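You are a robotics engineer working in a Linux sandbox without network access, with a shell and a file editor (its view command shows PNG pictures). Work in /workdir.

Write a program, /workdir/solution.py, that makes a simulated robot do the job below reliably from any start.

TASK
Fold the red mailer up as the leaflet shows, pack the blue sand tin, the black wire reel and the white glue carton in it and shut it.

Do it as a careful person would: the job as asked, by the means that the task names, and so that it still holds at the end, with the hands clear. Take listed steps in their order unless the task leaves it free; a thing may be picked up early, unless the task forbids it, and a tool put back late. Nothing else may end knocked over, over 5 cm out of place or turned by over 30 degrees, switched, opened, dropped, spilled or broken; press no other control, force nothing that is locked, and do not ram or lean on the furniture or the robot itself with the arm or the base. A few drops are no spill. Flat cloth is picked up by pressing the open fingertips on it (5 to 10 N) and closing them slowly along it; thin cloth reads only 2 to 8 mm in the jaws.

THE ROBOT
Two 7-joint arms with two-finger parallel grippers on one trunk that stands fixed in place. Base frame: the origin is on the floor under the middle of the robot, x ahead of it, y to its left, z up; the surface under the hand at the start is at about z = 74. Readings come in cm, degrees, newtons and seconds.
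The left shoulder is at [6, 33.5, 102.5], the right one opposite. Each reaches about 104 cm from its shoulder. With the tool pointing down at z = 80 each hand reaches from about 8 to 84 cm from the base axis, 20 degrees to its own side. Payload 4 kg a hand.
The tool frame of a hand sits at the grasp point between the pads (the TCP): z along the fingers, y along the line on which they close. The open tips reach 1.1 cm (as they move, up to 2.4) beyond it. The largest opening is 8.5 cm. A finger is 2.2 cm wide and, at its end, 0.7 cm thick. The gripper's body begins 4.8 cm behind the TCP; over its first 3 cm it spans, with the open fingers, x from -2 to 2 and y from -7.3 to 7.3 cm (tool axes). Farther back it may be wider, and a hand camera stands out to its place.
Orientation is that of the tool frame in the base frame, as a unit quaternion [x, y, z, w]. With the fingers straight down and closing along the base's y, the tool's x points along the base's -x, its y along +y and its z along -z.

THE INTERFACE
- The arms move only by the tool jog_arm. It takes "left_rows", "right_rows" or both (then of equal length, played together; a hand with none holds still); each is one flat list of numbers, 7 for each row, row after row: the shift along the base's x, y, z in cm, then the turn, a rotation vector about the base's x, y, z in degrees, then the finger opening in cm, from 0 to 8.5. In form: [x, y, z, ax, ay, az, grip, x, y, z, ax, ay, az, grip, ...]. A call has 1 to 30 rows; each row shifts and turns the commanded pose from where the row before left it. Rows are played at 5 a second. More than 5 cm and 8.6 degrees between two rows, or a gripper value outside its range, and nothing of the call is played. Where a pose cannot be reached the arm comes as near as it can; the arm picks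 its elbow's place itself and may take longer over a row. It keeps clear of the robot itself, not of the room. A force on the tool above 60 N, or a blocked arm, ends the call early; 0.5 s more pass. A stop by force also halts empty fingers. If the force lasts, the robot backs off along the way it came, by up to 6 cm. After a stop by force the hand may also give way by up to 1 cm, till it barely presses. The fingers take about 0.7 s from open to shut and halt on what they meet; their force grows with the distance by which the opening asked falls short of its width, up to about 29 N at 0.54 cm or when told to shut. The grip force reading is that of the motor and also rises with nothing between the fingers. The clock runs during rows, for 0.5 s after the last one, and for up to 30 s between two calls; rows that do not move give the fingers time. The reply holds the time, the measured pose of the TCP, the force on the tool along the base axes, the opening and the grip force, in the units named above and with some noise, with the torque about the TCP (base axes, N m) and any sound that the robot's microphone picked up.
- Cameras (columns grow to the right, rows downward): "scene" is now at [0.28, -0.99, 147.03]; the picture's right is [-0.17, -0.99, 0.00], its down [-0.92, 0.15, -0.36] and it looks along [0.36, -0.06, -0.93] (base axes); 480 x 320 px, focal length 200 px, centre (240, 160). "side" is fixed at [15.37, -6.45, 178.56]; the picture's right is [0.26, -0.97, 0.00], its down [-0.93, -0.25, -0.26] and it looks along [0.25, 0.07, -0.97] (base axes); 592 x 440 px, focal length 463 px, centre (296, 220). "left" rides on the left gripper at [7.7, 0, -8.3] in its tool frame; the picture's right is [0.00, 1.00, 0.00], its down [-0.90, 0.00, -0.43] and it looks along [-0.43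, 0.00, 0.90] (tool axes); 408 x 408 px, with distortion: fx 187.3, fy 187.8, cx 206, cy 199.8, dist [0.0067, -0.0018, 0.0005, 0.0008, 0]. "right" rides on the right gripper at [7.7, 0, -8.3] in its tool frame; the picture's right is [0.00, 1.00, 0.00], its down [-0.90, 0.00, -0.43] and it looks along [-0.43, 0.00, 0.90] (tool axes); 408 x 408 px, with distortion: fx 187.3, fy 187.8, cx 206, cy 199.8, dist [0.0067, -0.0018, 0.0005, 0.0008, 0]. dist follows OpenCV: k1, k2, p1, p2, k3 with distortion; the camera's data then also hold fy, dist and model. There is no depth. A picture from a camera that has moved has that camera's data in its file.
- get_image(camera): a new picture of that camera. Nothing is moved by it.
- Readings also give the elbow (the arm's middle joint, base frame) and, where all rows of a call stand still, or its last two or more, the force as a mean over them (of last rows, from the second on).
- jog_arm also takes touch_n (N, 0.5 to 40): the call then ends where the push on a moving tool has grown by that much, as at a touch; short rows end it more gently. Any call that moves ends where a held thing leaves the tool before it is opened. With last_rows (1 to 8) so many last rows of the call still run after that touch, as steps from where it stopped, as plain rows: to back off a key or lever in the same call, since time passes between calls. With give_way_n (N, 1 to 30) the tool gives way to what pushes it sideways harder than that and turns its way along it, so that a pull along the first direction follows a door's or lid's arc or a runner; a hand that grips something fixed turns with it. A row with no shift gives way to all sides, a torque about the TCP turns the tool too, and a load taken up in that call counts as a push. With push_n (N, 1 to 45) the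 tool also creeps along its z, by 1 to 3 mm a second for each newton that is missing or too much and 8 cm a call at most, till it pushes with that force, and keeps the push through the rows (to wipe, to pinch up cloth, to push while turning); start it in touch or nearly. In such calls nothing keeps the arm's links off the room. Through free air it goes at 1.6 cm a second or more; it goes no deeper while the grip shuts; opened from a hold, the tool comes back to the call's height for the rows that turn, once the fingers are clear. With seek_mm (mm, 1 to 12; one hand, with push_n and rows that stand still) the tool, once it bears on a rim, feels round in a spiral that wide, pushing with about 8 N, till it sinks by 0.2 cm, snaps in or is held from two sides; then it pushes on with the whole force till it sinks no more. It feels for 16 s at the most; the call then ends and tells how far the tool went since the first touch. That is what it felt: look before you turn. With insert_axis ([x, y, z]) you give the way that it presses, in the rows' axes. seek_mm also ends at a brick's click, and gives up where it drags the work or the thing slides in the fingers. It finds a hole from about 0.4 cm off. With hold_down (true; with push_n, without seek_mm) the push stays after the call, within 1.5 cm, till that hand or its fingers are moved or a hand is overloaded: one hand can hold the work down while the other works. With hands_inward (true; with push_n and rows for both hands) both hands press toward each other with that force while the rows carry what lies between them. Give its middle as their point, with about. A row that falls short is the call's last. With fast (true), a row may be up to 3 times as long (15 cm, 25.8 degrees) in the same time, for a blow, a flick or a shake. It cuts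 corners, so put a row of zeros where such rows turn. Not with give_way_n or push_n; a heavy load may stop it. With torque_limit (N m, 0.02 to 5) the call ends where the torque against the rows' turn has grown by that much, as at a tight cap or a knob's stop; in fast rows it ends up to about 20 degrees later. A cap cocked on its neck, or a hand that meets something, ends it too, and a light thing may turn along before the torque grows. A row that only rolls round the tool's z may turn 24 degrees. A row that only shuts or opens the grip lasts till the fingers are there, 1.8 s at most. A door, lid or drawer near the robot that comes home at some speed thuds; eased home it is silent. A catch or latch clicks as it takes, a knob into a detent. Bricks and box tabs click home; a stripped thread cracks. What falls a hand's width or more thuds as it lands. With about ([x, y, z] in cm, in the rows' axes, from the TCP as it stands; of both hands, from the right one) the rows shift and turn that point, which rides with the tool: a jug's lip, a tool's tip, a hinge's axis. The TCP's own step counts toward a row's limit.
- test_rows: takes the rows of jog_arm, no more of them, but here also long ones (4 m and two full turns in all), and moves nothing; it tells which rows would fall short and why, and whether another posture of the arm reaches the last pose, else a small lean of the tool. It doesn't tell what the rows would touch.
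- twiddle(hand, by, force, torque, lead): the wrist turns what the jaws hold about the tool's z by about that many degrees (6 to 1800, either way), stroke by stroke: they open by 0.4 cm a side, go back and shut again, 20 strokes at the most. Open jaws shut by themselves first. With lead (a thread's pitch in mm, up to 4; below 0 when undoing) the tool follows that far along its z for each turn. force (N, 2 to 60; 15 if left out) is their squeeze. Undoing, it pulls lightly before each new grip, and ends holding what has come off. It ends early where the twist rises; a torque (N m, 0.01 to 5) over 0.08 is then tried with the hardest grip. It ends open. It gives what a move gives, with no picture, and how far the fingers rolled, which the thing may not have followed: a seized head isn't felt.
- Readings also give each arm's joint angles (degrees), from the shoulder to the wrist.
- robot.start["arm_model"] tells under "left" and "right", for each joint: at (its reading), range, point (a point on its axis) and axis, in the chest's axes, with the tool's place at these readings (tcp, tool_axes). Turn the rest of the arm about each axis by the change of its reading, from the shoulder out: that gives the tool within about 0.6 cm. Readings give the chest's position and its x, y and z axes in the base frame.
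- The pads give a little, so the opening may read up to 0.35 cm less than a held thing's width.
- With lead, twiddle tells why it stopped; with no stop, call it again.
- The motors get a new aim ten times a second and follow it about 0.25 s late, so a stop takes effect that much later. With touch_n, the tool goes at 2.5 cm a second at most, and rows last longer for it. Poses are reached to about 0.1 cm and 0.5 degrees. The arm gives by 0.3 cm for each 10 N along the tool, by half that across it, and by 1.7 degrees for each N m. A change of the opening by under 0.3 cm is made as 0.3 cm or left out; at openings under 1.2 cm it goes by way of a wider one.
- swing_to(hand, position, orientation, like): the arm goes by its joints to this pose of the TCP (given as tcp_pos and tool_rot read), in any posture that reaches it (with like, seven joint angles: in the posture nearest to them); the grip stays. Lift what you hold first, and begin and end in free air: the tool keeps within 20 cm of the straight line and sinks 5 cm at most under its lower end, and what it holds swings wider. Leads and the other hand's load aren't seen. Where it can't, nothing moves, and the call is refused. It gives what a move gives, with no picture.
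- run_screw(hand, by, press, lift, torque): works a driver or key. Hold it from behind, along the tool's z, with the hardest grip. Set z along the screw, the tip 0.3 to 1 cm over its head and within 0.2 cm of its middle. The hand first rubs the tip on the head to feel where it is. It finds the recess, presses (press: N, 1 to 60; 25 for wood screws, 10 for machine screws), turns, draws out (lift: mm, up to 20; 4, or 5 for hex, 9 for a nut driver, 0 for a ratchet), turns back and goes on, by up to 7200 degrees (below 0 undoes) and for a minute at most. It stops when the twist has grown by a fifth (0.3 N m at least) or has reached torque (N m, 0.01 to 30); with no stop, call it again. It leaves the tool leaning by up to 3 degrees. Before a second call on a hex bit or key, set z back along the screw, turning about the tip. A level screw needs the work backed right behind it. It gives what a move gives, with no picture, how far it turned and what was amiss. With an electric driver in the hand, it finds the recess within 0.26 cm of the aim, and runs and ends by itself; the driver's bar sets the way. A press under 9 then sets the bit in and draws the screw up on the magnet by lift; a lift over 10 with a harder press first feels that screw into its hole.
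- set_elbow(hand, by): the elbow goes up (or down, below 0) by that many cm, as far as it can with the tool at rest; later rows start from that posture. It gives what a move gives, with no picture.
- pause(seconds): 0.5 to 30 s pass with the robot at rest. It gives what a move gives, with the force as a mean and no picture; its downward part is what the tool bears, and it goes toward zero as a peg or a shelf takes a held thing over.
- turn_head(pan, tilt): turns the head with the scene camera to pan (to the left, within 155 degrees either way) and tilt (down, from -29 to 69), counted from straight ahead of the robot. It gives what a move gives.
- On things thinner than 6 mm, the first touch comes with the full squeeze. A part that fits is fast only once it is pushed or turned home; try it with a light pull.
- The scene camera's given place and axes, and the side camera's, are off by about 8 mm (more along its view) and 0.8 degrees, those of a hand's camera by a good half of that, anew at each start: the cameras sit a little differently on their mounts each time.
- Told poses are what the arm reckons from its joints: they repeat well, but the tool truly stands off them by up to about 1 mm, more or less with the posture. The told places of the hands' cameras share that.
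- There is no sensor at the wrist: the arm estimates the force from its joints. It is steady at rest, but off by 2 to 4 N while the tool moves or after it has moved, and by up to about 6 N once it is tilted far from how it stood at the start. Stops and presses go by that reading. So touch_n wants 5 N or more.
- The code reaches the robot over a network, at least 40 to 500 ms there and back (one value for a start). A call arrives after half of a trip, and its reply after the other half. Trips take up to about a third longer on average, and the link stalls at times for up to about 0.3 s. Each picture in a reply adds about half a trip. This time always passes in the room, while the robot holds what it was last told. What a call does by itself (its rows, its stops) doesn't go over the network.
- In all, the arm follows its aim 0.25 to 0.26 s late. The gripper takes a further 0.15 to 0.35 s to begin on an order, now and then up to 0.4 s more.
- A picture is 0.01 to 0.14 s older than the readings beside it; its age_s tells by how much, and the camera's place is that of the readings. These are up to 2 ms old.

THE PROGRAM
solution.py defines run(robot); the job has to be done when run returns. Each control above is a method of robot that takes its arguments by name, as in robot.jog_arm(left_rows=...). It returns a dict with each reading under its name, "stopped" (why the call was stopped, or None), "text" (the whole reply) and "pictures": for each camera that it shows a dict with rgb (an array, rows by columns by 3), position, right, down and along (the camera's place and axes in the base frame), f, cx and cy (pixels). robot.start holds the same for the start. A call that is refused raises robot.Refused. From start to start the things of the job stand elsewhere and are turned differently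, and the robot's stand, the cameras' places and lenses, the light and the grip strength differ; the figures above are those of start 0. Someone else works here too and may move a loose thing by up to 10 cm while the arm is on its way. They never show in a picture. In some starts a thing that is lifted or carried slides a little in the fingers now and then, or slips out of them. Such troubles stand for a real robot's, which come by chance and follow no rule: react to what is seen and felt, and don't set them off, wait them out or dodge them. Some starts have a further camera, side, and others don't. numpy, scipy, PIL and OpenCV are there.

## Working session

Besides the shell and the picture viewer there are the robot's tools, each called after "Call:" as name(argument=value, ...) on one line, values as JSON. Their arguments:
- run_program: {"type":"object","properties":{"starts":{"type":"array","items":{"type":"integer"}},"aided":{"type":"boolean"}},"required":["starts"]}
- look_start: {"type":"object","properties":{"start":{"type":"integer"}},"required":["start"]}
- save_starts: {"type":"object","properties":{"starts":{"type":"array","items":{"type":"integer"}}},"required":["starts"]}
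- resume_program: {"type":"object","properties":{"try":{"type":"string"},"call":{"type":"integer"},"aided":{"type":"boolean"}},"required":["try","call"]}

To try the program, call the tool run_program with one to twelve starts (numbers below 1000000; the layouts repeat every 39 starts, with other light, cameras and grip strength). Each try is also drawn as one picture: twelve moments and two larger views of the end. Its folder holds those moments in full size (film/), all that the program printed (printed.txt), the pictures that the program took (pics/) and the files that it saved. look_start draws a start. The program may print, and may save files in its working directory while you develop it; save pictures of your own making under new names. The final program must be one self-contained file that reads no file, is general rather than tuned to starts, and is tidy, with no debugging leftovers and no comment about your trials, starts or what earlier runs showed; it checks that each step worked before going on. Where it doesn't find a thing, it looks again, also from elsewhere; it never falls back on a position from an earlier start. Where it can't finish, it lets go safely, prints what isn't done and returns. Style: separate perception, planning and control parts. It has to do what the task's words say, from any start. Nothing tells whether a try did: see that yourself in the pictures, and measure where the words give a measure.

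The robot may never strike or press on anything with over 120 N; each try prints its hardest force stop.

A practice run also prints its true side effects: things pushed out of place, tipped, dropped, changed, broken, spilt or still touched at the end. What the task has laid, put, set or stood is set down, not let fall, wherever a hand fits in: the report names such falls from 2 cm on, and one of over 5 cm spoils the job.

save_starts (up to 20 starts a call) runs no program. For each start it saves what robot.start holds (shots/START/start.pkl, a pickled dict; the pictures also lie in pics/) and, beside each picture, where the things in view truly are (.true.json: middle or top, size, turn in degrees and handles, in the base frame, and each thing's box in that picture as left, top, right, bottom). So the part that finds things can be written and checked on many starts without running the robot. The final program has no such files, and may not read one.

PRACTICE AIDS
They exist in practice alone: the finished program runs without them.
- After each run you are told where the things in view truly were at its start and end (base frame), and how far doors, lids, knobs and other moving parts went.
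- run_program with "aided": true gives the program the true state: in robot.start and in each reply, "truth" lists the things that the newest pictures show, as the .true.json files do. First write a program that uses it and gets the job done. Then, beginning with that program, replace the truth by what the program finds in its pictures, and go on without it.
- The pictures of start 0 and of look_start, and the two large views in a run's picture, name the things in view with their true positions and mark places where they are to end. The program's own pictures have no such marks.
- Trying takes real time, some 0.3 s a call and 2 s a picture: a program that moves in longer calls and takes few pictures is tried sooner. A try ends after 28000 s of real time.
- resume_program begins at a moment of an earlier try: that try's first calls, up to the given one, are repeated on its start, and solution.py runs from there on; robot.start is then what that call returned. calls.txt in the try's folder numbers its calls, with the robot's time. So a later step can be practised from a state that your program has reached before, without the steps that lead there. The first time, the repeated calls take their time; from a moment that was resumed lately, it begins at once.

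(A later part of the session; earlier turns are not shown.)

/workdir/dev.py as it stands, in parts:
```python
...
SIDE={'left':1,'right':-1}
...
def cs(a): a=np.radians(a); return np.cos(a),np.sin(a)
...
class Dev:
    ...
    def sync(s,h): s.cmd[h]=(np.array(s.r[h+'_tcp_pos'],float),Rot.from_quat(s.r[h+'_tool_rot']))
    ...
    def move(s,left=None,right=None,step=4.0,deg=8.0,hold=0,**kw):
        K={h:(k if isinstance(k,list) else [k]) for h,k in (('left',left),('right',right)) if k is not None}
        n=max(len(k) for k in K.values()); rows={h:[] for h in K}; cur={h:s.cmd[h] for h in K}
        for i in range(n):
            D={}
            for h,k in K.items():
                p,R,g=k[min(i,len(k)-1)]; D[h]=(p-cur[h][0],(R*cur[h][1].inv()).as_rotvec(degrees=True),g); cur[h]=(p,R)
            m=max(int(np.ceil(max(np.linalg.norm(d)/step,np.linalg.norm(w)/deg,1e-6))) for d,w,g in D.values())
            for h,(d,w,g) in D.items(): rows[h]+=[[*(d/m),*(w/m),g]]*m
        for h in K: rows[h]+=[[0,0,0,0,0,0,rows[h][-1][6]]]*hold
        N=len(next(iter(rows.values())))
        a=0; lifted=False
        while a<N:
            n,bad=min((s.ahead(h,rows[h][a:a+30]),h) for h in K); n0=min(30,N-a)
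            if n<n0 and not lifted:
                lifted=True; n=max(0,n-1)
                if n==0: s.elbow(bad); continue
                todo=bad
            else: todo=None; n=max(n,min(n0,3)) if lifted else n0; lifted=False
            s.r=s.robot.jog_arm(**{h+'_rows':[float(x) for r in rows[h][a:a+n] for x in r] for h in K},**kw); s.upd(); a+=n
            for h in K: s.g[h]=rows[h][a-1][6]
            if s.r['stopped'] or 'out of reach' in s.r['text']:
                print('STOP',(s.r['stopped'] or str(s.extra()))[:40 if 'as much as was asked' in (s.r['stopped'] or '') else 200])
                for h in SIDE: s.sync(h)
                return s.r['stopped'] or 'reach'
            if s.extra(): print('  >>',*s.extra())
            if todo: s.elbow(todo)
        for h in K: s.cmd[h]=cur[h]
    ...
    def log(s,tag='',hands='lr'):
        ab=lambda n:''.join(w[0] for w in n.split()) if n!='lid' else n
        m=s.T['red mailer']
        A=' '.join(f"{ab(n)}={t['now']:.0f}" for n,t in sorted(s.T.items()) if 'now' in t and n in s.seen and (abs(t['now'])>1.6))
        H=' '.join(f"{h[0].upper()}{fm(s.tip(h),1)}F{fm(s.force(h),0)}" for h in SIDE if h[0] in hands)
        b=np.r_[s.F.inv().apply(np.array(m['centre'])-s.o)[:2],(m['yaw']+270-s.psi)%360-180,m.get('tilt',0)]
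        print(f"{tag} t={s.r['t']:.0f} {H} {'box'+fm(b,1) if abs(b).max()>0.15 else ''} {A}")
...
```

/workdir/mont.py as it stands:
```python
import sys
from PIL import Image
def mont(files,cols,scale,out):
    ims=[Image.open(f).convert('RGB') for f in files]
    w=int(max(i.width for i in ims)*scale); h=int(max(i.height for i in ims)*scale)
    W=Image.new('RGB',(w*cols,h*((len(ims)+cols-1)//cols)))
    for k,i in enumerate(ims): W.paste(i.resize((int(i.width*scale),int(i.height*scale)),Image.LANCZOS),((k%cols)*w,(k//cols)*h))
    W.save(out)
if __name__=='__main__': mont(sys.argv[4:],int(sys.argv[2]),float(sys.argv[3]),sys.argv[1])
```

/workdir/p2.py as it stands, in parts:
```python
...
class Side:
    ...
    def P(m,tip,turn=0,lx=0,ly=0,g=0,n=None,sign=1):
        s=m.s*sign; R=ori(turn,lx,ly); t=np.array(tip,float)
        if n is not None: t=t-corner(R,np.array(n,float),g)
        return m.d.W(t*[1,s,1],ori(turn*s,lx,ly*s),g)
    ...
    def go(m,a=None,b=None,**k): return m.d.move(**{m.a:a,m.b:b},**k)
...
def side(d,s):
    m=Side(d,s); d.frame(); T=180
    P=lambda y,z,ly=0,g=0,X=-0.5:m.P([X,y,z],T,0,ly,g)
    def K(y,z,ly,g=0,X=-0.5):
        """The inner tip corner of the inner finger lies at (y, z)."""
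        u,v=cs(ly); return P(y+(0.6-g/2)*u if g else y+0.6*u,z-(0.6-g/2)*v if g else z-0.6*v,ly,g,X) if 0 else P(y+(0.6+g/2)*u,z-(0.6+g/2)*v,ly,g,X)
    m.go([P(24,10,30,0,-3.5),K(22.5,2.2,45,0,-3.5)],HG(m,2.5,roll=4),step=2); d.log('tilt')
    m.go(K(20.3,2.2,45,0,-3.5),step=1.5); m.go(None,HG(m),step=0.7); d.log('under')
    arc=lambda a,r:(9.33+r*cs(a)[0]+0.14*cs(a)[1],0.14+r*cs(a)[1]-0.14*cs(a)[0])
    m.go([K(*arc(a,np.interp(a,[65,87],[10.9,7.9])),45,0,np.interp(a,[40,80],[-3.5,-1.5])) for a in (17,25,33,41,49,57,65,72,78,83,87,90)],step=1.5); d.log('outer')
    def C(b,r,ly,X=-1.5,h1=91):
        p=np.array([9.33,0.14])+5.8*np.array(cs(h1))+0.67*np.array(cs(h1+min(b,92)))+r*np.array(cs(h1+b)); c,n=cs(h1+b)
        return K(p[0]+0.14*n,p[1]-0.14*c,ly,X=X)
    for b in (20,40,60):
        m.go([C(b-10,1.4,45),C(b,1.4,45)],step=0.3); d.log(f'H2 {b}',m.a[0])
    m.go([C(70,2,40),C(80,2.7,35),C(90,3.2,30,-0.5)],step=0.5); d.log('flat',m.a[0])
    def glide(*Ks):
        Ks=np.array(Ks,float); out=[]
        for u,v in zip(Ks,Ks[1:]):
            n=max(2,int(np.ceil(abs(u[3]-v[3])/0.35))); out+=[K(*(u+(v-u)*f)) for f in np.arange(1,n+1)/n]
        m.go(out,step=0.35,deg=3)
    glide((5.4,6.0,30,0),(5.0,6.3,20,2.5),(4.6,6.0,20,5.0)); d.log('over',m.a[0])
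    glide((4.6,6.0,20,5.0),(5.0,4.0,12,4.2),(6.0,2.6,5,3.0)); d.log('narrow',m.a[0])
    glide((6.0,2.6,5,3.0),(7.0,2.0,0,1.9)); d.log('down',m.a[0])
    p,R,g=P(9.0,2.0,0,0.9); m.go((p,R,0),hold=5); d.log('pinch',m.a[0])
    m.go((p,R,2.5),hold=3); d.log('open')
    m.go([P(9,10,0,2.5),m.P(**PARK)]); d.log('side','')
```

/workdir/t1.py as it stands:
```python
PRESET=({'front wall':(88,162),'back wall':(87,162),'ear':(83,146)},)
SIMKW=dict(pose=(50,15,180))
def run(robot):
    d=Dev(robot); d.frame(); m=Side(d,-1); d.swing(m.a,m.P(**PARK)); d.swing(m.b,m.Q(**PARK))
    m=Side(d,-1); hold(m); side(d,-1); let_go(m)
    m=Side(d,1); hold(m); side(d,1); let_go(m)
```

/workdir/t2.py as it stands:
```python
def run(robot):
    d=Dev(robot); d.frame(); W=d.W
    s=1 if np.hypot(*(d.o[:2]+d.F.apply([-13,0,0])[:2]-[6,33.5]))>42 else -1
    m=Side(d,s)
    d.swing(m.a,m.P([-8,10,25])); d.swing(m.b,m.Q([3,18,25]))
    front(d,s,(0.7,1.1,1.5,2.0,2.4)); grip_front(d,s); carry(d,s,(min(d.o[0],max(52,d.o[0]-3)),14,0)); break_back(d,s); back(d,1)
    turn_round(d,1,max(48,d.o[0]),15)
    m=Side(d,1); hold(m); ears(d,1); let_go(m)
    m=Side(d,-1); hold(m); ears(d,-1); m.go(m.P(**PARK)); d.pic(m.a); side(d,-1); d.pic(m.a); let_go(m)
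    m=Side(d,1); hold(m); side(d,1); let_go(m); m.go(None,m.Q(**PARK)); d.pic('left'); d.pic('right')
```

```bash
cd /workdir; python3 - <<'E'
s=open('p2.py').read()
a=s.index("    m.go([C(70,2,40)"); b=s.index("    m.go((p,R,2.5),hold=3); d.log('open')")
s=s[:a]+'''    def I(phi,g=None,r=3.4):
        """The inner finger bears on the inner wall, the outer one stands by the outer wall."""
        c,n=cs(phi); top=cs(min(phi,182)); p=np.array([9.33,5.94])+0.67*np.array(top)+r*np.array([c,n])+0.14*np.array([n,-c])
        ly=min(20,(270-phi)*0.35); u,v=cs(ly)
        if phi<180-ly: p=p+0.6*np.array([u,-v])
        if g is None: g=(9.5-p[0])/u
        return P(p[0]+g/2*u,p[1]-g/2*v,ly,g)
    m.go([C(60,2.3,35),I(148,0)],step=0.5); m.go([I(148,g) for g in (0.6,1.2,1.8,2.4,3,3.6,4.2)],hold=2); d.log('flat',m.a[0])
    m.go([I(a,4.3) for a in (160,170,180)]+[I(a) for a in (190,200,210)],step=0.35,deg=3); d.log('over',m.a[0])
    m.go([I(a,r=np.interp(a,[210,250],[3.4,4])) for a in range(215,246,5)],step=0.2,deg=3); d.log('narrow',m.a[0])
    m.go([I(a,r=4) for a in (250,255,260)],step=0.2,deg=3); d.log('down',m.a[0])
    p,R,g=P(9.0,2.0,0,0.9); m.go((p,R,0),hold=5); d.log('pinch',m.a[0])
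'''+s[b:]
s=s.replace("u,v=cs(ly); return P(y+(0.6-g/2)*u if g else y+0.6*u,z-(0.6-g/2)*v if g else z-0.6*v,ly,g,X) if 0 else P(","u,v=cs(ly); return P(")
open('p2.py','w').write(s)
d=open('dev.py').read()
d=d.replace("""            if s.r['stopped'] or 'out of reach' in s.r['text']:
""","""            if s.r['stopped'] and 'held thing left' in s.r['stopped']:
                print('  (held thing left)'); a=a-n+int(s.r['stopped'].split('row')[1].split()[0])-1
                for h in SIDE:
                    old=s.cmd[h]; s.sync(h); p,R=old
                    if h in K:
                        for r in rows[h][:a]: p=p+r[:3]; R=Rot.from_rotvec(r[3:6],degrees=True)*R
                        r=rows[h][a]; rows[h][a]=[*(r[:3]+p-s.cmd[h][0]),*(Rot.from_rotvec(r[3:6],degrees=True)*R*s.cmd[h][1].inv()).as_rotvec(degrees=True),r[6]]
                        for j in range(a): rows[h][j]=[0]*6+[rows[h][j][6]]
                continue
            if s.r['stopped'] or 'out of reach' in s.r['text']:
""")
open('dev.py','w').write(d)
E
cat dev.py p2.py t1.py > solution.py; python3 sim.py 38 | cut -c1-200 | tail -n +8
```

```text
H2 20 t=17 L(-1.5,-9.3,7.6)F(0,-3,1) box(0.0,0.2,0.0,0.0) bw=86 fw=90 lbe=83 lfe=83 rbe=90 rfe=90 riw=3 row=91 rwt=5
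H2 40 t=18 L(-1.5,-8.8,7.5)F(0,-6,4) box(0.0,0.3,0.0,0.0) bw=86 fw=90 lbe=83 lfe=83 rbe=91 rfe=90 riw=7 row=91 rwt=11
H2 60 t=20 L(-1.5,-8.2,7.1)F(0,-5,6) box(0.0,0.4,0.0,0.0) bw=86 fw=90 lbe=83 lfe=83 rbe=91 rfe=90 riw=8 row=91 rwt=34
flat t=24 L(-0.5,-8.6,7.5)F(0,-2,2) box(0.0,0.2,0.0,0.0) bw=86 fw=90 lbe=83 lfe=83 rbe=91 rfe=90 riw=8 row=91 rwt=46
over t=28 L(-0.5,-7.5,3.9)F(0,1,4)  bw=90 fw=90 lbe=83 lfe=83 rbe=90 rfe=89 riw=17 row=90 rwt=97
narrow t=30 L(-0.5,-8.1,2.4)F(0,1,2)  bw=90 fw=90 lbe=83 lfe=83 rbe=89 rfe=89 riw=58 row=89 rwt=95
down t=31 L(-0.5,-8.6,2.0)F(0,1,1)  bw=90 fw=90 lbe=83 lfe=83 rbe=89 rfe=89 riw=73 row=89 rwt=95
  >> sound: a click
pinch t=33 L(-0.5,-9.0,2.0)F(0,0,1)  bw=90 fw=90 lbe=83 lfe=83 rbe=89 rfe=89 riw=88 row=90 rwt=92
open t=35 L(-0.5,-9.0,2.0)F(0,0,0) R(-5.7,2.0,2.3)F(0,0,1)  bw=90 fw=90 lbe=83 lfe=83 rbe=89 rfe=89 riw=88 row=89 rwt=92
side t=37   bw=90 fw=90 lbe=83 lfe=83 rbe=89 rfe=89 riw=88 row=89 rwt=92
hold t=44 L(-5.6,-2.0,2.4)F(0,0,1)  bw=90 fw=90 lbe=83 lfe=83 rbe=89 rfe=89 riw=88 row=89 rwt=92
elbow right (28,-27,138) (16,33,1,95,-28,48,-15) 45
elbow right (37,-31,131) (5,47,2,101,-60,48,44) 48
tilt t=49 L(-5.7,-2.0,4.8)F(0,0,-1) R(-3.5,22.9,1.8)F(0,0,0) box(0.0,0.2,0.0,4.0) bw=90 fw=89 lbe=83 lfe=83 rbe=89 rfe=89 riw=88 row=89 rwt=91
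  >> touch: right prong~left inner wall
under t=51 L(-5.6,-2.0,2.4)F(0,0,2) R(-3.5,20.8,1.7)F(0,0,-1)  bw=90 fw=90 lbe=83 lfe=83 liw=4 low=8 lwt=4 rbe=89 rfe=89 riw=89 row=89 rwt=91
outer t=56 L(-5.6,-2.1,2.4)F(0,-1,1) R(-1.5,10.0,7.7)F(0,2,1)  bw=89 fw=90 lbe=89 lfe=89 liw=3 low=87 lwt=3 rbe=89 rfe=89 riw=89 row=89 rwt=91
H2 20 t=57 R(-1.5,9.3,7.6)F(0,4,1)  bw=89 fw=90 lbe=90 lfe=90 liw=3 low=91 lwt=5 rbe=89 rfe=89 riw=89 row=89 rwt=91
H2 40 t=59 R(-1.5,8.8,7.5)F(0,7,5) box(0.0,-0.3,0.0,0.0) bw=89 fw=90 lbe=90 lfe=90 liw=7 low=91 lwt=12 rbe=89 rfe=89 riw=89 row=89 rwt=91
H2 60 t=60 R(-1.5,8.2,7.1)F(0,4,7) box(0.0,-0.3,0.0,0.0) bw=89 fw=90 lbe=90 lfe=90 liw=8 low=91 lwt=35 rbe=89 rfe=89 riw=89 row=89 rwt=91
flat t=64 R(-0.5,8.6,7.5)F(0,2,2) box(0.0,-0.2,0.0,0.0) bw=89 fw=90 lbe=90 lfe=90 liw=8 low=90 lwt=46 rbe=89 rfe=89 riw=89 row=89 rwt=91
over t=68 R(-0.5,7.5,3.9)F(0,-1,4)  bw=90 fw=90 lbe=90 lfe=90 liw=17 low=90 lwt=97 rbe=89 rfe=89 riw=89 row=89 rwt=91
narrow t=71 R(-0.5,8.2,2.4)F(0,0,2)  bw=90 fw=90 lbe=89 lfe=89 liw=58 low=89 lwt=95 rbe=89 rfe=89 riw=89 row=89 rwt=91
down t=72 R(-0.5,8.6,2.0)F(0,0,1)  bw=90 fw=90 lbe=89 lfe=89 liw=73 low=89 lwt=95 rbe=89 rfe=89 riw=89 row=89 rwt=91
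  >> sound: a click
pinch t=74 R(-0.5,9.0,2.0)F(0,0,1)  bw=90 fw=90 lbe=89 lfe=89 liw=88 low=90 lwt=92 rbe=89 rfe=89 riw=89 row=89 rwt=91
open t=75 L(-5.7,-2.0,2.3)F(0,0,1) R(-0.5,9.0,2.0)F(0,0,0)  bw=90 fw=90 lbe=89 lfe=89 liw=88 low=89 lwt=92 rbe=89 rfe=89 riw=89 row=89 rwt=91
side t=77   bw=90 fw=90 lbe=89 lfe=89 liw=88 low=89 lwt=92 rbe=89 rfe=89 riw=89 row=89 rwt=91
real 6 sim 80 fmax 12
```

```bash
cd /workdir; sed -i 's/front(d,s,(0.7,1.1,1.5,2.0,2.4))/front(d,s,(1.2,1.6,2.0,2.4,2.8))/' t2.py; cat dev.py p2.py t2.py > solution.py; for s in 38 8; do python3 sim.py $s | cut -c1-170 | grep -v "H2\|narrow\|down\|flat\|rel\|open\|over\|tilt\|under" ; done
```

```text
swing left (-11,22,-41,91,15,72,-39) 0.0 (21,36,142) -> (-11,22,-41,91,15,72,-39) 0 
swing right (19,43,-18,50,12,88,-26) 0.0 (33,-24,133) -> (19,43,-18,50,12,88,-26) 1 
touch t=5 L(-13.6,-2.5,0.0)F(0,0,1) R(0.9,-2.2,0.6)F(6,-1,29)  
in 1.2 (-1.1,0.0) t=7 L(-12.5,-2.5,0.0)F(-18,0,1) R(0.8,-2.1,0.6)F(9,0,29)  
lift t=10 L(-10.3,-2.5,4.6)F(-11,0,8) R(0.7,-2.1,0.6)F(7,0,29)  fw=52
press t=22 L(-2.4,5.0,1.6)F(-6,0,19) R(0.9,-2.1,0.6)F(6,0,29)  fw=163 lfe=-81 rfe=-81
front t=26   fw=94 lfe=-41 rfe=-41
grip t=31 L(-5.6,3.0,2.3)F(0,0,1) R(1.9,-4.0,12.0)F(0,0,0)  fw=90 lfe=-40 rfe=-40
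carried t=33 L(-5.6,3.0,2.3)F(0,0,0) R(5.3,-7.1,12.0)F(0,0,0)  fw=90 lfe=-40 rfe=-40
hold t=35 L(-5.6,3.0,2.3)F(0,0,0) R(9.8,-4.5,0.5)F(0,0,16)  fw=90 lfe=-40 rfe=-40
up t=40 L(2.2,3.0,12.7)F(-2,1,0) R(9.8,-4.5,0.5)F(1,0,16) box(3.6,0.1,0.0,68.0) bw=68 fw=40 lfe=-40 rfe=-40
elbow right (39,-25,128) (14,53,2,78,-48,52,18) 42
free t=48 L(-5.7,5.0,13.0)F(0,0,0) R(8.0,-24.0,14.0)F(0,0,0)  bw=29 fw=86 lfe=-40 rfe=-40
elbow left (30,45,135) (-25,39,2,94,-41,63,138) 51
ready t=53 L(17.5,17.0,1.8)F(0,0,0) R(-1.7,-6.6,0.9)F(0,0,23)  bw=29 fw=86 lfe=-40 rfe=-40
  >> touch: left prong~left lid wing, right driver~right lid wing
115 t=60 L(2.8,10.4,12.9)F(2,1,1) R(-1.8,-6.6,0.9)F(-1,0,23) box(-0.3,0.1,2.0,0.0) bw=99 fw=86 lfe=-40 llw=8 lid=7 rfe=-40 rlw=-4
  >> touch: left prong~left lid wing
  >> touch: left prong~left lid wing
  >> touch: left prong~left lid wing
slid t=72 L(2.9,4.0,3.1)F(5,1,10) box(-0.2,0.0,1.0,0.0) bw=143 fw=86 lbe=-5 lfe=-39 rbe=-5 rfe=-39
press t=79 L(2.3,3.9,1.8)F(5,0,19) R(-0.9,-13.6,0.5)F(0,0,23) box(-0.3,0.0,1.0,0.0) bw=161 fw=82 lbe=-80 lfe=-38 lid=-13 rbe=-80 rfe=-39
back t=87  box(-0.3,0.0,2.0,0.0) bw=94 fw=82 lbe=-42 lfe=-38 rbe=-42 rfe=-39
grip t=93 L(-5.6,-3.0,2.3)F(0,0,1) R(-2.0,-32.0,24.0)F(0,0,0)  bw=88 fw=90 lbe=-42 lfe=-38 rbe=-42 rfe=-39
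carried t=105 L(-5.6,-3.0,2.3)F(0,0,0) R(0.1,33.2,24.0)F(0,0,0)  bw=82 fw=90 lbe=-42 lfe=-38 rbe=-38 rfe=-38
turned t=108   bw=83 fw=87 lbe=-41 lfe=-38 rbe=-38 rfe=-38
hold t=112 L(-5.7,-2.0,2.4)F(0,0,1)  bw=83 fw=90 lbe=-41 lfe=-38 rbe=-38 rfe=-38
  >> touch: right prong~left back ear
ear t=125 R(2.8,6.3,1.5)F(-1,1,0)  bw=89 fw=90 lbe=145 lfe=-38 rbe=-38 rfe=-38
  >> touch: right prong~left front ear
ear t=141 R(-2.7,6.4,1.6)F(2,2,1)  bw=88 fw=90 lbe=83 lfe=144 rbe=-38 rfe=-38
hold t=151 R(-5.7,2.0,2.4)F(0,0,1)  bw=86 fw=90 lbe=83 lfe=82 rbe=-38 rfe=-38
  >> touch: left prong~right back ear
ear t=165 L(2.8,-6.3,1.5)F(-1,-1,0)  bw=89 fw=90 lbe=82 lfe=82 rbe=145 rfe=-38
  >> touch: left prong~right front ear
ear t=181 L(-2.7,-6.4,1.6)F(2,-2,1)  bw=88 fw=90 lbe=82 lfe=82 rbe=83 rfe=144
  >> touch: left prong~right inner wall
outer t=196 L(-1.5,-10.0,7.6)F(0,-2,0) R(-5.6,2.1,2.3)F(0,1,1)  bw=86 fw=90 lbe=82 lfe=81 rbe=89 rfe=89 riw=3 row=86 rwt=3
  >> sound: a click
pinch t=214 L(-0.5,-8.9,2.1)F(0,1,1)  bw=90 fw=90 lbe=81 lfe=81 rbe=89 rfe=89 riw=88 row=90 rwt=92
side t=218   bw=90 fw=90 lbe=81 lfe=80 rbe=89 rfe=89 riw=88 row=89 rwt=92
hold t=225 L(-5.6,-2.0,2.4)F(0,0,1)  bw=90 fw=90 lbe=81 lfe=80 rbe=89 rfe=89 riw=88 row=89 rwt=92
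  >> touch: right prong~left inner wall, right driver~white glue carton
outer t=235 L(-5.6,-2.1,2.4)F(0,-1,1) R(-1.5,10.0,7.7)F(0,2,1)  bw=89 fw=90 lbe=89 lfe=89 liw=3 low=86 lwt=3 rbe=89 rfe=89 riw=89 row=89 rwt=91
  >> sound: a click
pinch t=253 R(-0.5,9.0,2.1)F(0,-1,1)  bw=90 fw=90 lbe=89 lfe=89 liw=88 low=90 lwt=92 rbe=89 rfe=89 riw=89 row=89 rwt=91
side t=256   bw=90 fw=90 lbe=89 lfe=89 liw=88 low=89 lwt=92 rbe=89 rfe=89 riw=89 row=89 rwt=91
real 25 sim 261 fmax 49
swing right (38,5,-23,108,2,67,-62) 0.0 (9,-31,144) -> (38,5,-23,108,2,67,-62) 0 
swing left (28,0,8,112,0,67,-20) 0.0 (7,33,145) -> (28,0,8,112,0,67,-20) 1 
  >> touch: right inner wall~board
  >> touch: right inner wall~board
  >> touch: right inner wall~board
touch t=5 L(0.9,2.2,0.6)F(6,1,29) R(-13.6,2.5,-0.1)F(0,0,0)  
  >> touch: right inner wall~board
in 1.2 (-1.1,0.0) t=7 L(0.8,2.1,0.6)F(9,0,29) R(-12.5,2.5,-0.1)F(-18,0,0)  
  >> touch: right inner wall~board
lift t=10 L(0.6,2.1,0.6)F(6,0,29) R(-9.8,2.5,4.1)F(-4,0,0)  fw=59
  >> touch: right inner wall~board
  >> touch: right inner wall~board
press t=22 L(0.9,2.1,0.6)F(6,0,29) R(-2.4,-5.0,1.5)F(-7,0,18)  fw=164 lfe=-83 rfe=-83
  >> touch: right inner wall~board
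  >> touch: right inner wall~board
front t=26   fw=95 lfe=-42 rfe=-42
  >> touch: right inner wall~board
  >> touch: right inner wall~board
grip t=31 L(2.0,4.0,12.0)F(0,0,0) R(-5.6,-3.0,2.3)F(0,0,1)  fw=90 lfe=-42 rfe=-42
  >> touch: right inner wall~board
carried t=34 L(2.0,-5.3,12.0)F(0,0,0) R(-5.6,-3.0,2.3)F(0,0,0)  fw=90 lfe=-42 rfe=-42
hold t=36 L(9.8,4.5,0.5)F(0,0,16) R(-5.6,-3.0,2.3)F(0,0,0)  fw=90 lfe=-42 rfe=-42
up t=41 L(9.8,4.5,0.5)F(1,0,16) R(2.2,-3.1,12.7)F(-2,-1,0) box(3.6,-0.1,0.0,68.0) bw=68 fw=40 lfe=-42 rfe=-42
free t=48 L(8.0,24.0,14.0)F(0,0,0) R(-5.6,-5.0,13.0)F(0,0,0)  bw=29 fw=86 lfe=-41 rfe=-41
ready t=56 L(17.5,17.0,1.8)F(0,0,0) R(-1.7,-6.6,0.9)F(0,0,23)  bw=29 fw=86 lfe=-41 rfe=-41
elbow left (36,53,125) (-33,58,1,105,-58,65,169) 56
  >> WARN: left joint7 limit
  >> touch: left prong~left lid wing
elbow left (26,47,137) (-34,35,2,131,-57,63,162) 60
  >> touch: left prong~left lid wing, right driver~right lid wing
115 t=64 L(2.8,10.4,12.9)F(2,1,1) R(-1.8,-6.6,0.9)F(-1,0,23) box(-0.3,0.1,2.0,0.0) bw=99 fw=86 lfe=-41 llw=8 lid=7 rfe=-41 rlw=-4
  >> touch: left prong~left lid wing
  >> touch: left prong~left lid wing
  >> touch: left prong~left lid wing WARN: left joint4 limit
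slid t=76 L(2.9,4.0,3.1)F(5,1,10) box(-0.2,0.0,0.0,0.0) bw=143 fw=86 lbe=-5 lfe=-41 rbe=-5 rfe=-41
  >> WARN: left joint4 limit
press t=83 L(2.3,3.9,1.7)F(5,0,19) R(-1.1,-13.6,0.5)F(0,0,23) box(-0.3,0.0,1.0,0.0) bw=162 fw=82 lbe=-80 lfe=-40 lid=-14 rbe=-80 rfe=-40
  >> WARN: left joint4 limit
back t=92  box(-0.4,0.0,1.0,0.0) bw=94 fw=82 lbe=-42 lfe=-40 rbe=-42 rfe=-40
grip t=98 L(-5.6,-3.0,2.3)F(0,0,1) R(-2.0,-32.0,24.0)F(0,0,0)  bw=89 fw=90 lbe=-42 lfe=-40 rbe=-42 rfe=-40
carried t=110 L(-5.6,-3.0,2.3)F(0,0,0) R(18.2,33.3,24.0)F(0,0,0)  bw=82 fw=90 lbe=-42 lfe=-40 rbe=-41 rfe=-40
turned t=113   bw=83 fw=87 lbe=-41 lfe=-40 rbe=-41 rfe=-40
hold t=117 L(-5.7,-2.0,2.4)F(0,0,1)  bw=83 fw=90 lbe=-41 lfe=-40 rbe=-41 rfe=-40
  >> touch: right prong~left back ear
ear t=130 R(2.8,6.3,1.5)F(-1,1,0)  bw=89 fw=90 lbe=145 lfe=-40 rbe=-40 rfe=-39
  >> touch: right prong~left front ear
ear t=146 R(-2.7,6.4,1.6)F(2,2,1)  bw=88 fw=90 lbe=83 lfe=143 rbe=-40 rfe=-39
hold t=157 R(-5.7,2.0,2.4)F(0,0,1)  bw=87 fw=90 lbe=83 lfe=82 rbe=-40 rfe=-39
  >> touch: left prong~right back ear
ear t=170 L(2.8,-6.3,1.5)F(-1,-1,0) box(0.1,0.2,0.0,0.0) bw=89 fw=90 lbe=82 lfe=82 rbe=145 rfe=-39
  >> touch: left prong~right front ear
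ear t=186 L(-2.7,-6.4,1.6)F(2,-1,1) box(-0.1,0.2,0.0,0.0) bw=88 fw=90 lbe=82 lfe=82 rbe=83 rfe=143
  >> touch: left prong~right inner wall
outer t=202 L(-1.5,-10.0,7.6)F(0,-2,0) R(-5.6,2.1,2.3)F(0,1,1) box(0.0,0.2,0.0,0.0) bw=86 fw=90 lbe=82 lfe=81 rbe=89 rfe=89 riw=3 row=85 rwt=3
  >> sound: a click
pinch t=220 L(-0.5,-8.9,2.0)F(0,1,1)  bw=90 fw=90 lbe=81 lfe=80 rbe=89 rfe=89 riw=88 row=90 rwt=92
side t=224  box(0.0,0.2,0.0,0.0) bw=90 fw=90 lbe=81 lfe=80 rbe=89 rfe=89 riw=88 row=89 rwt=92
hold t=231 L(-5.6,-2.0,2.4)F(0,0,1)  bw=90 fw=90 lbe=81 lfe=80 rbe=89 rfe=89 riw=88 row=89 rwt=92
elbow right (28,-28,138) (14,33,1,101,-34,46,-1) 232
elbow right (36,-31,132) (5,45,2,105,-61,47,47) 234
  >> touch: right prong~left inner wall
outer t=242 L(-5.6,-2.1,2.4)F(0,-1,1) R(-1.5,10.0,7.7)F(0,2,1)  bw=89 fw=90 lbe=89 lfe=89 liw=3 low=86 lwt=3 rbe=89 rfe=89 riw=89 row=89 rwt=91
  >> sound: a click
pinch t=260 R(-0.5,8.9,2.1)F(0,-1,1)  bw=90 fw=90 lbe=89 lfe=89 liw=88 low=90 lwt=92 rbe=89 rfe=89 riw=89 row=89 rwt=91
side t=264   bw=90 fw=90 lbe=89 lfe=89 liw=88 low=89 lwt=92 rbe=89 rfe=89 riw=89 row=89 rwt=91
real 22 sim 269 fmax 49
```

Call:
run_program(starts=[38], aided=true)

```text
start 38: the program ran to its end; ended at 299 s after 110 calls; force stops 0; side effects: none; picture: runs/020_start38/film.png
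truly, at the start (base frame, cm): red mailer middle [54.8, 10.7, 74.1], turned -84.0 degrees; blue sand tin middle [48.9, -29.7, 76.5], turned -40.0 degrees; red mailer inside top [55.2, 10.7, 74.3], turned -84.0 degrees; black wire reel middle [53.8, -23.9, 76.3], turned -40.0 degrees; white glue carton middle [58.4, -18.5, 76.3], turned -40.0 degrees; refill goods board middle [53.5, -24.2, 74.5], turned -40.0 degrees; red mailer left outer wall middle [53.5, 22.8, 74.1], turned to -0.0 degrees (shut 90.0, open 0.0); red mailer left front ear middle [45.3, 21.2, 74.1], turned to -0.0 degrees (shut 90.0, open 0.0); red mailer left wall top middle [53.2, 26.0, 74.1], turned to 0.0 degrees (shut 90.0, open 0.0); red mailer left inner wall middle [52.9, 29.2, 74.1], turned to 0.0 degrees (shut 90.0, open 0.0); red mailer front wall middle [46.4, 9.7, 74.1], turned to 0.0 degrees (shut 90.0, open 0.0); red mailer left back ear middle [62.0, 23.0, 74.1], turned to 0.0 degrees (shut 90.0, open 0.0); red mailer back wall middle [63.4, 11.6, 74.1], turned to -0.0 degrees (shut 90.0, open 0.0); red mailer left lid wing middle [70.7, 22.7, 74.1], turned to 0.0 degrees (shut 90.0, open 0.0); red mailer right front ear middle [47.7, -1.7, 74.1], turned to -0.0 degrees (shut 90.0, open 0.0); red mailer right outer wall middle [56.1, -1.5, 74.1], turned to -0.0 degrees (shut 90.0, open 0.0)
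truly, at the end (base frame, cm): red mailer middle [51.0, 15.3, 74.1], turned 90.0 degrees; blue sand tin middle [48.9, -29.7, 76.5], turned -40.0 degrees; red mailer inside top [50.6, 15.3, 74.3], turned 90.0 degrees; black wire reel middle [53.8, -23.9, 76.3], turned -40.0 degrees; white glue carton middle [58.8, -16.6, 76.3], turned -40.0 degrees; red mailer right lid wing middle [45.0, 25.6, 85.5], turned to -1.0 degrees (shut 90.0, open 0.0); red mailer left wall top middle [51.0, 2.4, 79.0], turned to 55.9 degrees (shut 90.0, open 0.0); red mailer left lid wing middle [45.1, 5.0, 85.5], turned to 1.5 degrees (shut 90.0, open 0.0); red mailer left inner wall middle [51.0, 4.8, 81.0], turned to 36.8 degrees (shut 90.0, open 0.0); red mailer right wall top middle [51.0, 24.3, 80.0], turned to 80.6 degrees (shut 90.0, open 0.0); red mailer left outer wall middle [51.0, 4.1, 76.4], turned to 51.2 degrees (shut 90.0, open 0.0); red mailer right outer wall middle [51.0, 24.6, 77.1], turned to 89.6 degrees (shut 90.0, open 0.0); red mailer right front ear middle [54.2, 24.3, 76.9], turned to 89.5 degrees (shut 90.0, open 0.0); red mailer right inner wall middle [51.0, 23.9, 77.2], turned to 98.6 degrees (shut 90.0, open 0.0); red mailer left front ear middle [54.2, 6.2, 76.9], turned to 86.9 degrees (shut 90.0, open 0.0); red mailer right back ear middle [47.8, 24.3, 77.0], turned to 89.5 degrees (shut 90.0, open 0.0)
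truly, parts that move: red mailer left outer wall turns from 90 (shut) to 0 (open) degrees: -0 at the start, -0 to 90.5 on the way, 51.2 at the end; red mailer left front ear turns from 90 (shut) to 0 (open) degrees: -0 at the start, -78.9 to 144.6 on the way, 86.9 at the end; red mailer left wall top turns from 90 (shut) to 0 (open) degrees: 0 at the start, 0 to 99.5 on the way, 55.9 at the end; red mailer left inner wall turns from 90 (shut) to 0 (open) degrees: 0 at the start, 0 to 69.6 on the way, 36.8 at the end; red mailer front wall turns from 90 (shut) to 0 (open) degrees: 0 at the start, 0 to 161.6 on the way, 90.3 at the end; red mailer left back ear turns from 90 (shut) to 0 (open) degrees: 0 at the start, -71.5 to 146.6 on the way, 85.4 at the end; red mailer back wall turns from 90 (shut) to 0 (open) degrees: -0 at the start, -0 to 160.4 on the way, 88.4 at the end; red mailer left lid wing turns from 90 (shut) to 0 (open) degrees: 0 at the start, 0 to 13.6 on the way, 1.5 at the end
,4) box(0.0,0.1,1.0,0.0) bw=83 fw=90 lbe=85 lfe=84 rbe=90 rfe=90 riw=10 row=90 rwt=47
over t=242 L(-0.4,-7.5,3.8)F(3,1,7)  bw=84 fw=90 lbe=85 lfe=84 rbe=90 rfe=90 riw=27 row=90 rwt=90
narrow t=244 L(-0.4,-8.1,2.3)F(2,2,2)  bw=86 fw=90 lbe=85 lfe=84 rbe=89 rfe=90 riw=56 row=89 rwt=96
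down t=245 L(-0.4,-8.5,2.2)F(0,5,5)  bw=86 fw=90 lbe=85 lfe=84 rbe=89 rfe=89 riw=64 row=89 rwt=97
pinch t=247 L(-0.4,-8.7,2.2)F(0,5,5) box(0.1,-0.3,0.0,0.0) bw=86 fw=90 lbe=85 lfe=84 rbe=89 rfe=89 riw=67 row=89 rwt=95
open t=250 L(-0.5,-8.6,2.4)F(1,-1,-1) R(-5.7,2.0,2.1)F(1,0,1)  bw=86 fw=90 lbe=85 lfe=84 rbe=90 rfe=90 riw=100 row=90 rwt=79
side t=252   bw=86 fw=90 lbe=85 lfe=84 rfe=90 riw=100 row=90 rwt=79
hold t=259 L(-5.6,-2.1,2.4)F(2,0,2)  bw=86 fw=90 lbe=85 lfe=84 rbe=90 rfe=90 riw=100 row=90 rwt=80
  >> heard: click, click
elbow right (36,-32,132) (4,45,-3,98,-50,46,33) 263 right hand out of reach, approached as far as the arm can: row 1
tilt t=264 L(-5.5,-2.0,4.9)F(2,1,0) R(-3.6,23.0,1.9)F(0,-1,8) box(0.1,0.2,0.0,4.0) bw=88 fw=88 lfe=84 rbe=90 rfe=90 riw=99 row=90 rwt=80
under t=266 L(-5.5,-2.0,2.4)F(1,1,2) R(-3.6,20.9,1.9)F(-1,4,4)  bw=88 fw=90 lfe=84 liw=6 low=12 lwt=6 rbe=90 rfe=90 riw=99 row=90 rwt=81
outer t=271 L(-5.5,-2.0,2.4)F(2,0,2) R(-1.5,10.0,7.5)F(-1,2,0)  fw=90 lbe=89 lfe=89 liw=3 low=87 lwt=4 rfe=90 riw=99 row=90 rwt=81
H2 20 t=273 R(-1.5,9.3,7.4)F(-1,3,2)  fw=90 lbe=90 lfe=90 liw=5 low=90 lwt=8 rfe=90 riw=99 row=90 rwt=81
H2 40 t=274 R(-1.6,8.7,7.3)F(0,3,6)  fw=90 lbe=90 lfe=90 liw=10 low=90 lwt=22 rfe=90 riw=99 row=90 rwt=81
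H2 60 t=275 R(-1.5,8.2,7.0)F(1,5,8)  fw=90 lbe=90 lfe=90 liw=8 low=90 lwt=43 rfe=90 riw=99 row=90 rwt=81
flat t=280 R(-0.5,8.5,7.2)F(0,0,2) box(0.2,0.0,0.0,0.0) fw=90 lbe=90 lfe=90 liw=9 low=90 lwt=50 rfe=90 riw=99 row=90 rwt=81
over t=284 R(-0.5,7.5,3.7)F(-1,0,6) box(0.2,0.0,0.0,0.0) fw=90 lbe=90 lfe=90 liw=15 low=90 lwt=100 rfe=90 riw=99 row=90 rwt=81
narrow t=286 R(-0.5,8.2,2.2)F(0,1,5)  fw=90 lbe=90 lfe=90 liw=54 low=90 lwt=99 rfe=90 riw=99 row=90 rwt=81
down t=288 R(-0.5,8.6,2.1)F(1,-1,7) box(0.2,0.1,0.0,0.0) fw=90 lbe=89 lfe=90 liw=64 low=89 lwt=97 rfe=90 riw=99 row=90 rwt=81
pinch t=290 R(-0.5,8.7,2.2)F(0,-3,2) box(0.1,0.2,1.0,0.0) fw=90 lbe=89 lfe=90 liw=65 low=89 lwt=96 rfe=90 riw=99 row=90 rwt=81
open t=292 L(-5.5,-1.9,2.4)F(1,3,3) R(-0.6,8.6,2.1)F(0,-2,0) box(0.1,0.1,1.0,0.0) fw=90 lbe=89 lfe=89 liw=70 low=89 lwt=90 rfe=90 riw=99 row=90 rwt=81
side t=294   bw=88 fw=90 lbe=85 lfe=87 liw=37 rbe=90 rfe=90 riw=99 row=90 rwt=81
```

```bash
cd /workdir; head -62 runs/020_start38/printed.txt | cut -c1-190; tail -50 runs/020_start38/calls.txt | cut -c1-100 | awk '{printf "%s | ",$0}'; python3 mont.py v/a.png 2 1.5 runs/020_start38/pics/00[1-4]*.png
```

```text
swing left (-11,22,-41,91,15,72,-39) 0.0 (21,36,142) -> (-10,22,-40,91,14,72,-38) 10 
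swing right (19,43,-18,50,12,88,-26) 0.0 (33,-24,133) -> (20,43,-15,50,10,88,-26) 16 
touch t=21 L(-13.6,-2.6,0.0)F(1,0,1) R(0.9,-2.1,0.5)F(-4,-5,28)  
in 1.2 (-0.8,-0.3) t=23 L(-12.4,-2.5,0.0)F(-14,3,5) R(0.9,-2.1,0.5)F(1,-3,26)  
lift t=25 L(-9.5,-2.5,4.2)F(-1,-2,-1) R(1.2,-2.1,0.5)F(4,-2,24) box(0.3,0.0,0.0,0.0) fw=6
rel t=27   fw=6
touch t=29 L(-13.7,-2.5,0.0)F(0,1,2) R(1.1,-2.1,0.5)F(-2,-3,28)  fw=6
in 1.6 (-1.0,-0.3) t=31 L(-12.1,-2.5,0.0)F(-17,0,8) R(1.2,-2.1,0.5)F(6,-1,24) box(0.3,0.1,0.0,0.0) fw=5
lift t=34 L(-9.9,-2.5,4.2)F(-7,-1,1) R(1.2,-2.1,0.5)F(6,-1,24) box(0.3,0.1,0.0,0.0) fw=53
rel t=35  box(0.3,0.1,0.0,0.0) fw=22
press t=46 L(-2.2,5.0,1.7)F(-11,3,26) R(1.0,-2.2,0.5)F(1,-3,26)  fw=162 lfe=-79 rfe=-79
front t=51   fw=95 lfe=-44 rfe=-44
grip t=56 L(-5.6,3.0,2.2)F(1,-1,2) R(2.1,-3.9,11.9)F(-1,0,2)  fw=90 lfe=-44 rfe=-44
carried t=58 L(-5.6,3.1,2.4)F(2,0,1) R(5.5,-7.0,11.9)F(-1,0,2)  fw=89 lfe=-44 rfe=-44
hold t=59 L(-5.5,3.0,2.4)F(2,0,0) R(9.9,-4.4,0.4)F(-4,-2,13) box(0.1,0.0,0.0,1.0) fw=89 lfe=-44 rfe=-44
up t=65 L(2.3,3.1,12.7)F(-3,5,1) R(10.0,-4.3,0.4)F(-2,-2,13) box(3.8,0.1,-1.0,67.0) bw=67 fw=40 lfe=-44 rfe=-44
elbow right (39,-28,128) (9,53,-8,78,-38,47,13) 68 right hand out of reach, approached as far as the arm can: row 1
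down t=71 L(-5.6,3.0,2.3)F(2,-1,3) R(8.1,-24.0,13.9)F(1,1,1)  bw=29 fw=90 lfe=-44 rfe=-44
free t=74 L(-5.6,5.1,13.2)F(0,2,1) R(8.1,-24.0,13.9)F(1,1,1)  bw=29 fw=84 lfe=-44 rfe=-44
elbow left (29,46,135) (-27,39,-2,93,-39,62,136) 81 left hand out of reach, approached as far as the arm can: row 1
ready t=84 L(17.5,17.1,2.0)F(-2,0,1) R(-1.6,-6.4,0.8)F(-6,-5,28)  bw=29 fw=82 rfe=-44
115 t=91 L(2.7,10.4,13.0)F(1,1,3) R(-1.6,-6.3,0.8)F(-5,-5,26) box(-0.1,0.2,1.0,0.0) bw=101 fw=82 llw=14 lid=8 rfe=-44 rlw=-8
rel t=93 L(14.1,11.6,8.7)F(-4,2,1) R(-1.6,-6.3,0.8)F(-5,-4,26) box(-0.1,0.2,1.0,0.0) bw=56 fw=82 llw=3 rfe=-44
slid t=103 L(3.1,4.1,3.4)F(3,2,13)  bw=140 lbe=-4 llw=3 rbe=-5 rfe=-44
press t=111 L(2.5,4.0,1.8)F(1,0,22) R(-0.9,-13.7,0.4)F(-5,-4,29) box(0.0,0.0,1.0,0.0) bw=160 lbe=-72 lid=-12 rbe=-72 rfe=-44
back t=121  box(0.0,-0.3,1.0,0.0) rbe=-35 rfe=-44
grip t=126 L(-5.7,-2.9,2.3)F(0,2,2) R(-1.9,-32.0,23.9)F(0,-1,0)  bw=91 fw=90 lfe=-44 rbe=-35 rfe=-44
carried t=138 L(-5.6,-3.0,2.4)F(-1,3,0) R(0.8,33.3,23.9)F(0,1,0) box(0.1,-0.2,0.0,1.0) bw=89 fw=90 lfe=-44 rbe=-35 rfe=-44
turned t=140   bw=88 fw=85 rbe=-35 rfe=-44
hold t=144 L(-5.7,-2.1,2.4)F(2,0,1)  bw=87 fw=90 lfe=-44 rbe=-35 rfe=-44
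ear t=158 R(2.7,6.3,1.4)F(-1,2,-1)  bw=86 fw=90 lbe=146 lfe=-44 rfe=-44
  rel t=161   bw=86 fw=90 lfe=-44 rfe=-44
ear t=174 R(-2.7,6.4,1.4)F(3,3,3) box(-0.2,-0.2,1.0,0.0) bw=85 fw=90 lbe=85 lfe=145 rfe=-44
  rel t=178   bw=84 fw=90 lbe=85 lfe=84 rfe=-44
hold t=184 R(-5.6,2.0,2.1)F(1,-1,1)  bw=84 fw=90 lbe=85 lfe=84 rfe=-44
ear t=198 L(2.9,-6.3,1.6)F(0,-1,4) box(0.0,0.1,1.0,0.0) bw=83 fw=90 lbe=85 lfe=84 rbe=144 rfe=-44
  rel t=202   bw=83 fw=90 lbe=85 lfe=84 rfe=-44
ear t=214 L(-2.6,-6.4,1.6)F(4,-1,2) box(-0.2,0.1,0.0,0.0) bw=83 fw=90 lbe=85 lfe=84 rbe=84 rfe=143
  rel t=218   bw=83 fw=90 lbe=85 lfe=84 rfe=83
tilt t=223 L(-3.4,-22.9,1.9)F(3,-2,2) R(-5.6,2.0,4.6)F(0,-1,1) box(0.0,-0.2,0.0,10.0) bw=83 fw=80 lbe=85 lfe=84 low=3 rfe=83
under t=225 L(-3.4,-20.7,1.8)F(3,-2,2) R(-5.7,2.1,2.1)F(0,2,2)  bw=83 fw=90 lbe=85 lfe=84 rfe=83 riw=6 row=12 rwt=6
outer t=229 L(-1.3,-9.9,7.7)F(2,-2,2) R(-5.7,2.0,2.1)F(0,2,0) box(0.0,0.1,1.0,0.0) bw=83 fw=90 lbe=85 lfe=84 rbe=89 rfe=89 riw=4 row=87 rwt=4
H2 20 t=231 L(-1.4,-9.2,7.6)F(4,-4,3)  bw=83 fw=90 lbe=85 lfe=84 rbe=90 rfe=90 riw=5 row=90 rwt=8
H2 40 t=232 L(-1.4,-8.6,7.5)F(3,-6,5) box(0.0,0.2,0.0,0.0) bw=83 fw=90 lbe=85 lfe=84 rbe=91 rfe=90 riw=10 row=90 rwt=18
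H2 60 t=233 L(-1.4,-8.0,7.1)F(7,-6,10) box(0.0,0.2,0.0,0.0) bw=83 fw=90 lbe=85 lfe=84 rbe=91 rfe=90 riw=8 row=90 rwt=41
flat t=238 L(-0.3,-8.5,7.4)F(2,0,4) box(0.0,0.1,1.0,0.0) bw=83 fw=90 lbe=85 lfe=84 rbe=90 rfe=90 riw=10 row=90 rwt=47
over t=242 L(-0.4,-7.5,3.8)F(3,1,7)  bw=84 fw=90 lbe=85 lfe=84 rbe=90 rfe=90 riw=27 row=90 rwt=90
narrow t=244 L(-0.4,-8.1,2.3)F(2,2,2)  bw=86 fw=90 lbe=85 lfe=84 rbe=89 rfe=90 riw=56 row=89 rwt=96
down t=245 L(-0.4,-8.5,2.2)F(0,5,5)  bw=86 fw=90 lbe=85 lfe=84 rbe=89 rfe=89 riw=64 row=89 rwt=97
pinch t=247 L(-0.4,-8.7,2.2)F(0,5,5) box(0.1,-0.3,0.0,0.0) bw=86 fw=90 lbe=85 lfe=84 rbe=89 rfe=89 riw=67 row=89 rwt=95
open t=250 L(-0.5,-8.6,2.4)F(1,-1,-1) R(-5.7,2.0,2.1)F(1,0,1)  bw=86 fw=90 lbe=85 lfe=84 rbe=90 rfe=90 riw=100 row=90 rwt=79
side t=252   bw=86 fw=90 lbe=85 lfe=84 rfe=90 riw=100 row=90 rwt=79
hold t=259 L(-5.6,-2.1,2.4)F(2,0,2)  bw=86 fw=90 lbe=85 lfe=84 rbe=90 rfe=90 riw=100 row=90 rwt=80
  >> heard: click, click
elbow right (36,-32,132) (4,45,-3,98,-50,46,33) 263 right hand out of reach, approached as far as the arm can: row 1
tilt t=264 L(-5.5,-2.0,4.9)F(2,1,0) R(-3.6,23.0,1.9)F(0,-1,8) box(0.1,0.2,0.0,4.0) bw=88 fw=88 lfe=84 rbe=90 rfe=90 riw=99 row=90 rwt=80
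under t=266 L(-5.5,-2.0,2.4)F(1,1,2) R(-3.6,20.9,1.9)F(-1,4,4)  bw=88 fw=90 lfe=84 liw=6 low=12 lwt=6 rbe=90 rfe=90 riw=99 row=90 rwt=81
outer t=271 L(-5.5,-2.0,2.4)F(2,0,2) R(-1.5,10.0,7.5)F(-1,2,0)  fw=90 lbe=89 lfe=89 liw=3 low=87 lwt=4 rfe=90 riw=99 row=90 rwt=81
H2 20 t=273 R(-1.5,9.3,7.4)F(-1,3,2)  fw=90 lbe=90 lfe=90 liw=5 low=90 lwt=8 rfe=90 riw=99 row=90 rwt=81
H2 40 t=274 R(-1.6,8.7,7.3)F(0,3,6)  fw=90 lbe=90 lfe=90 liw=10 low=90 lwt=22 rfe=90 riw=99 row=90 rwt=81
H2 60 t=275 R(-1.5,8.2,7.0)F(1,5,8)  fw=90 lbe=90 lfe=90 liw=8 low=90 lwt=43 rfe=90 riw=99 row=90 rwt=81
flat t=280 R(-0.5,8.5,7.2)F(0,0,2) box(0.2,0.0,0.0,0.0) fw=90 lbe=90 lfe=90 liw=9 low=90 lwt=50 rfe=90 riw=99 row=90 rwt=81
61 182.7 s jog_arm | 62 184.3 s jog_arm | 63 187.8 s jog_arm | 64 192.2 s jog_arm | 65 197.8 s pause | 66 201.5 s jog_arm | 67 204.1 s jog_arm | 68 208.4 s jog_arm | 69 214.0 s pause | 70 217.8 s jog_arm | 71 220.1 s jog_arm | 72 222.6 s jog_arm | 73 223.7 s jog_arm | 74 225.0 s jog_arm | 75 229.4 s jog_arm | 76 230.7 s jog_arm | 77 232.1 s jog_arm | 78 233.4 s jog_arm | 79 235.4 s jog_arm | 80 237.7 s jog_arm | 81 241.5 s jog_arm | 82 244.2 s jog_arm | 83 245.4 s jog_arm | 84 247.2 s jog_arm | 85 250.3 s jog_arm | 86 252.2 s jog_arm | 87 253.4 s jog_arm | 88 254.5 s jog_arm | 89 257.3 s jog_arm | 90 258.9 s jog_arm | 91 261.6 s jog_arm | 92 262.8 s set_elbow | 93 264.0 s jog_arm | 94 264.9 s jog_arm | 95 266.3 s jog_arm | 96 271.4 s jog_arm | 97 272.7 s jog_arm | 98 274.1 s jog_arm | 99 275.4 s jog_arm | 100 277.4 s jog_arm | 101 279.7 s jog_arm | 102 284.0 s jog_arm | 103 286.1 s jog_arm | 104 287.8 s jog_arm | 105 289.5 s jog_arm | 106 291.9 s jog_arm | 107 293.9 s jog_arm | 108 295.1 s jog_arm | 109 296.4 s jog_arm | 110 298.5 s jog_arm | Traceback (most recent call last):
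  File "/workdir/mont.py", line 9, in <module>
    if __name__=='__main__': mont(sys.argv[4:],int(sys.argv[2]),float(sys.argv[3]),sys.argv[1])
                             ~~~~^^^^^^^^^^^^^^^^^^^^^^^^^^^^^^^^^^^^^^^^^^^^^^^^^^^^^^^^^^^^^^
  File "/workdir/mont.py", line 4, in mont
    ims=[Image.open(f).convert('RGB') for f in files]
         ~~~~~~~~~~^^^
    fp = builtins.open(filename, "rb")
FileNotFoundError: [Errno 2] No such file or directory: 'runs/020_start38/pics/00[1-4]*.png'
```

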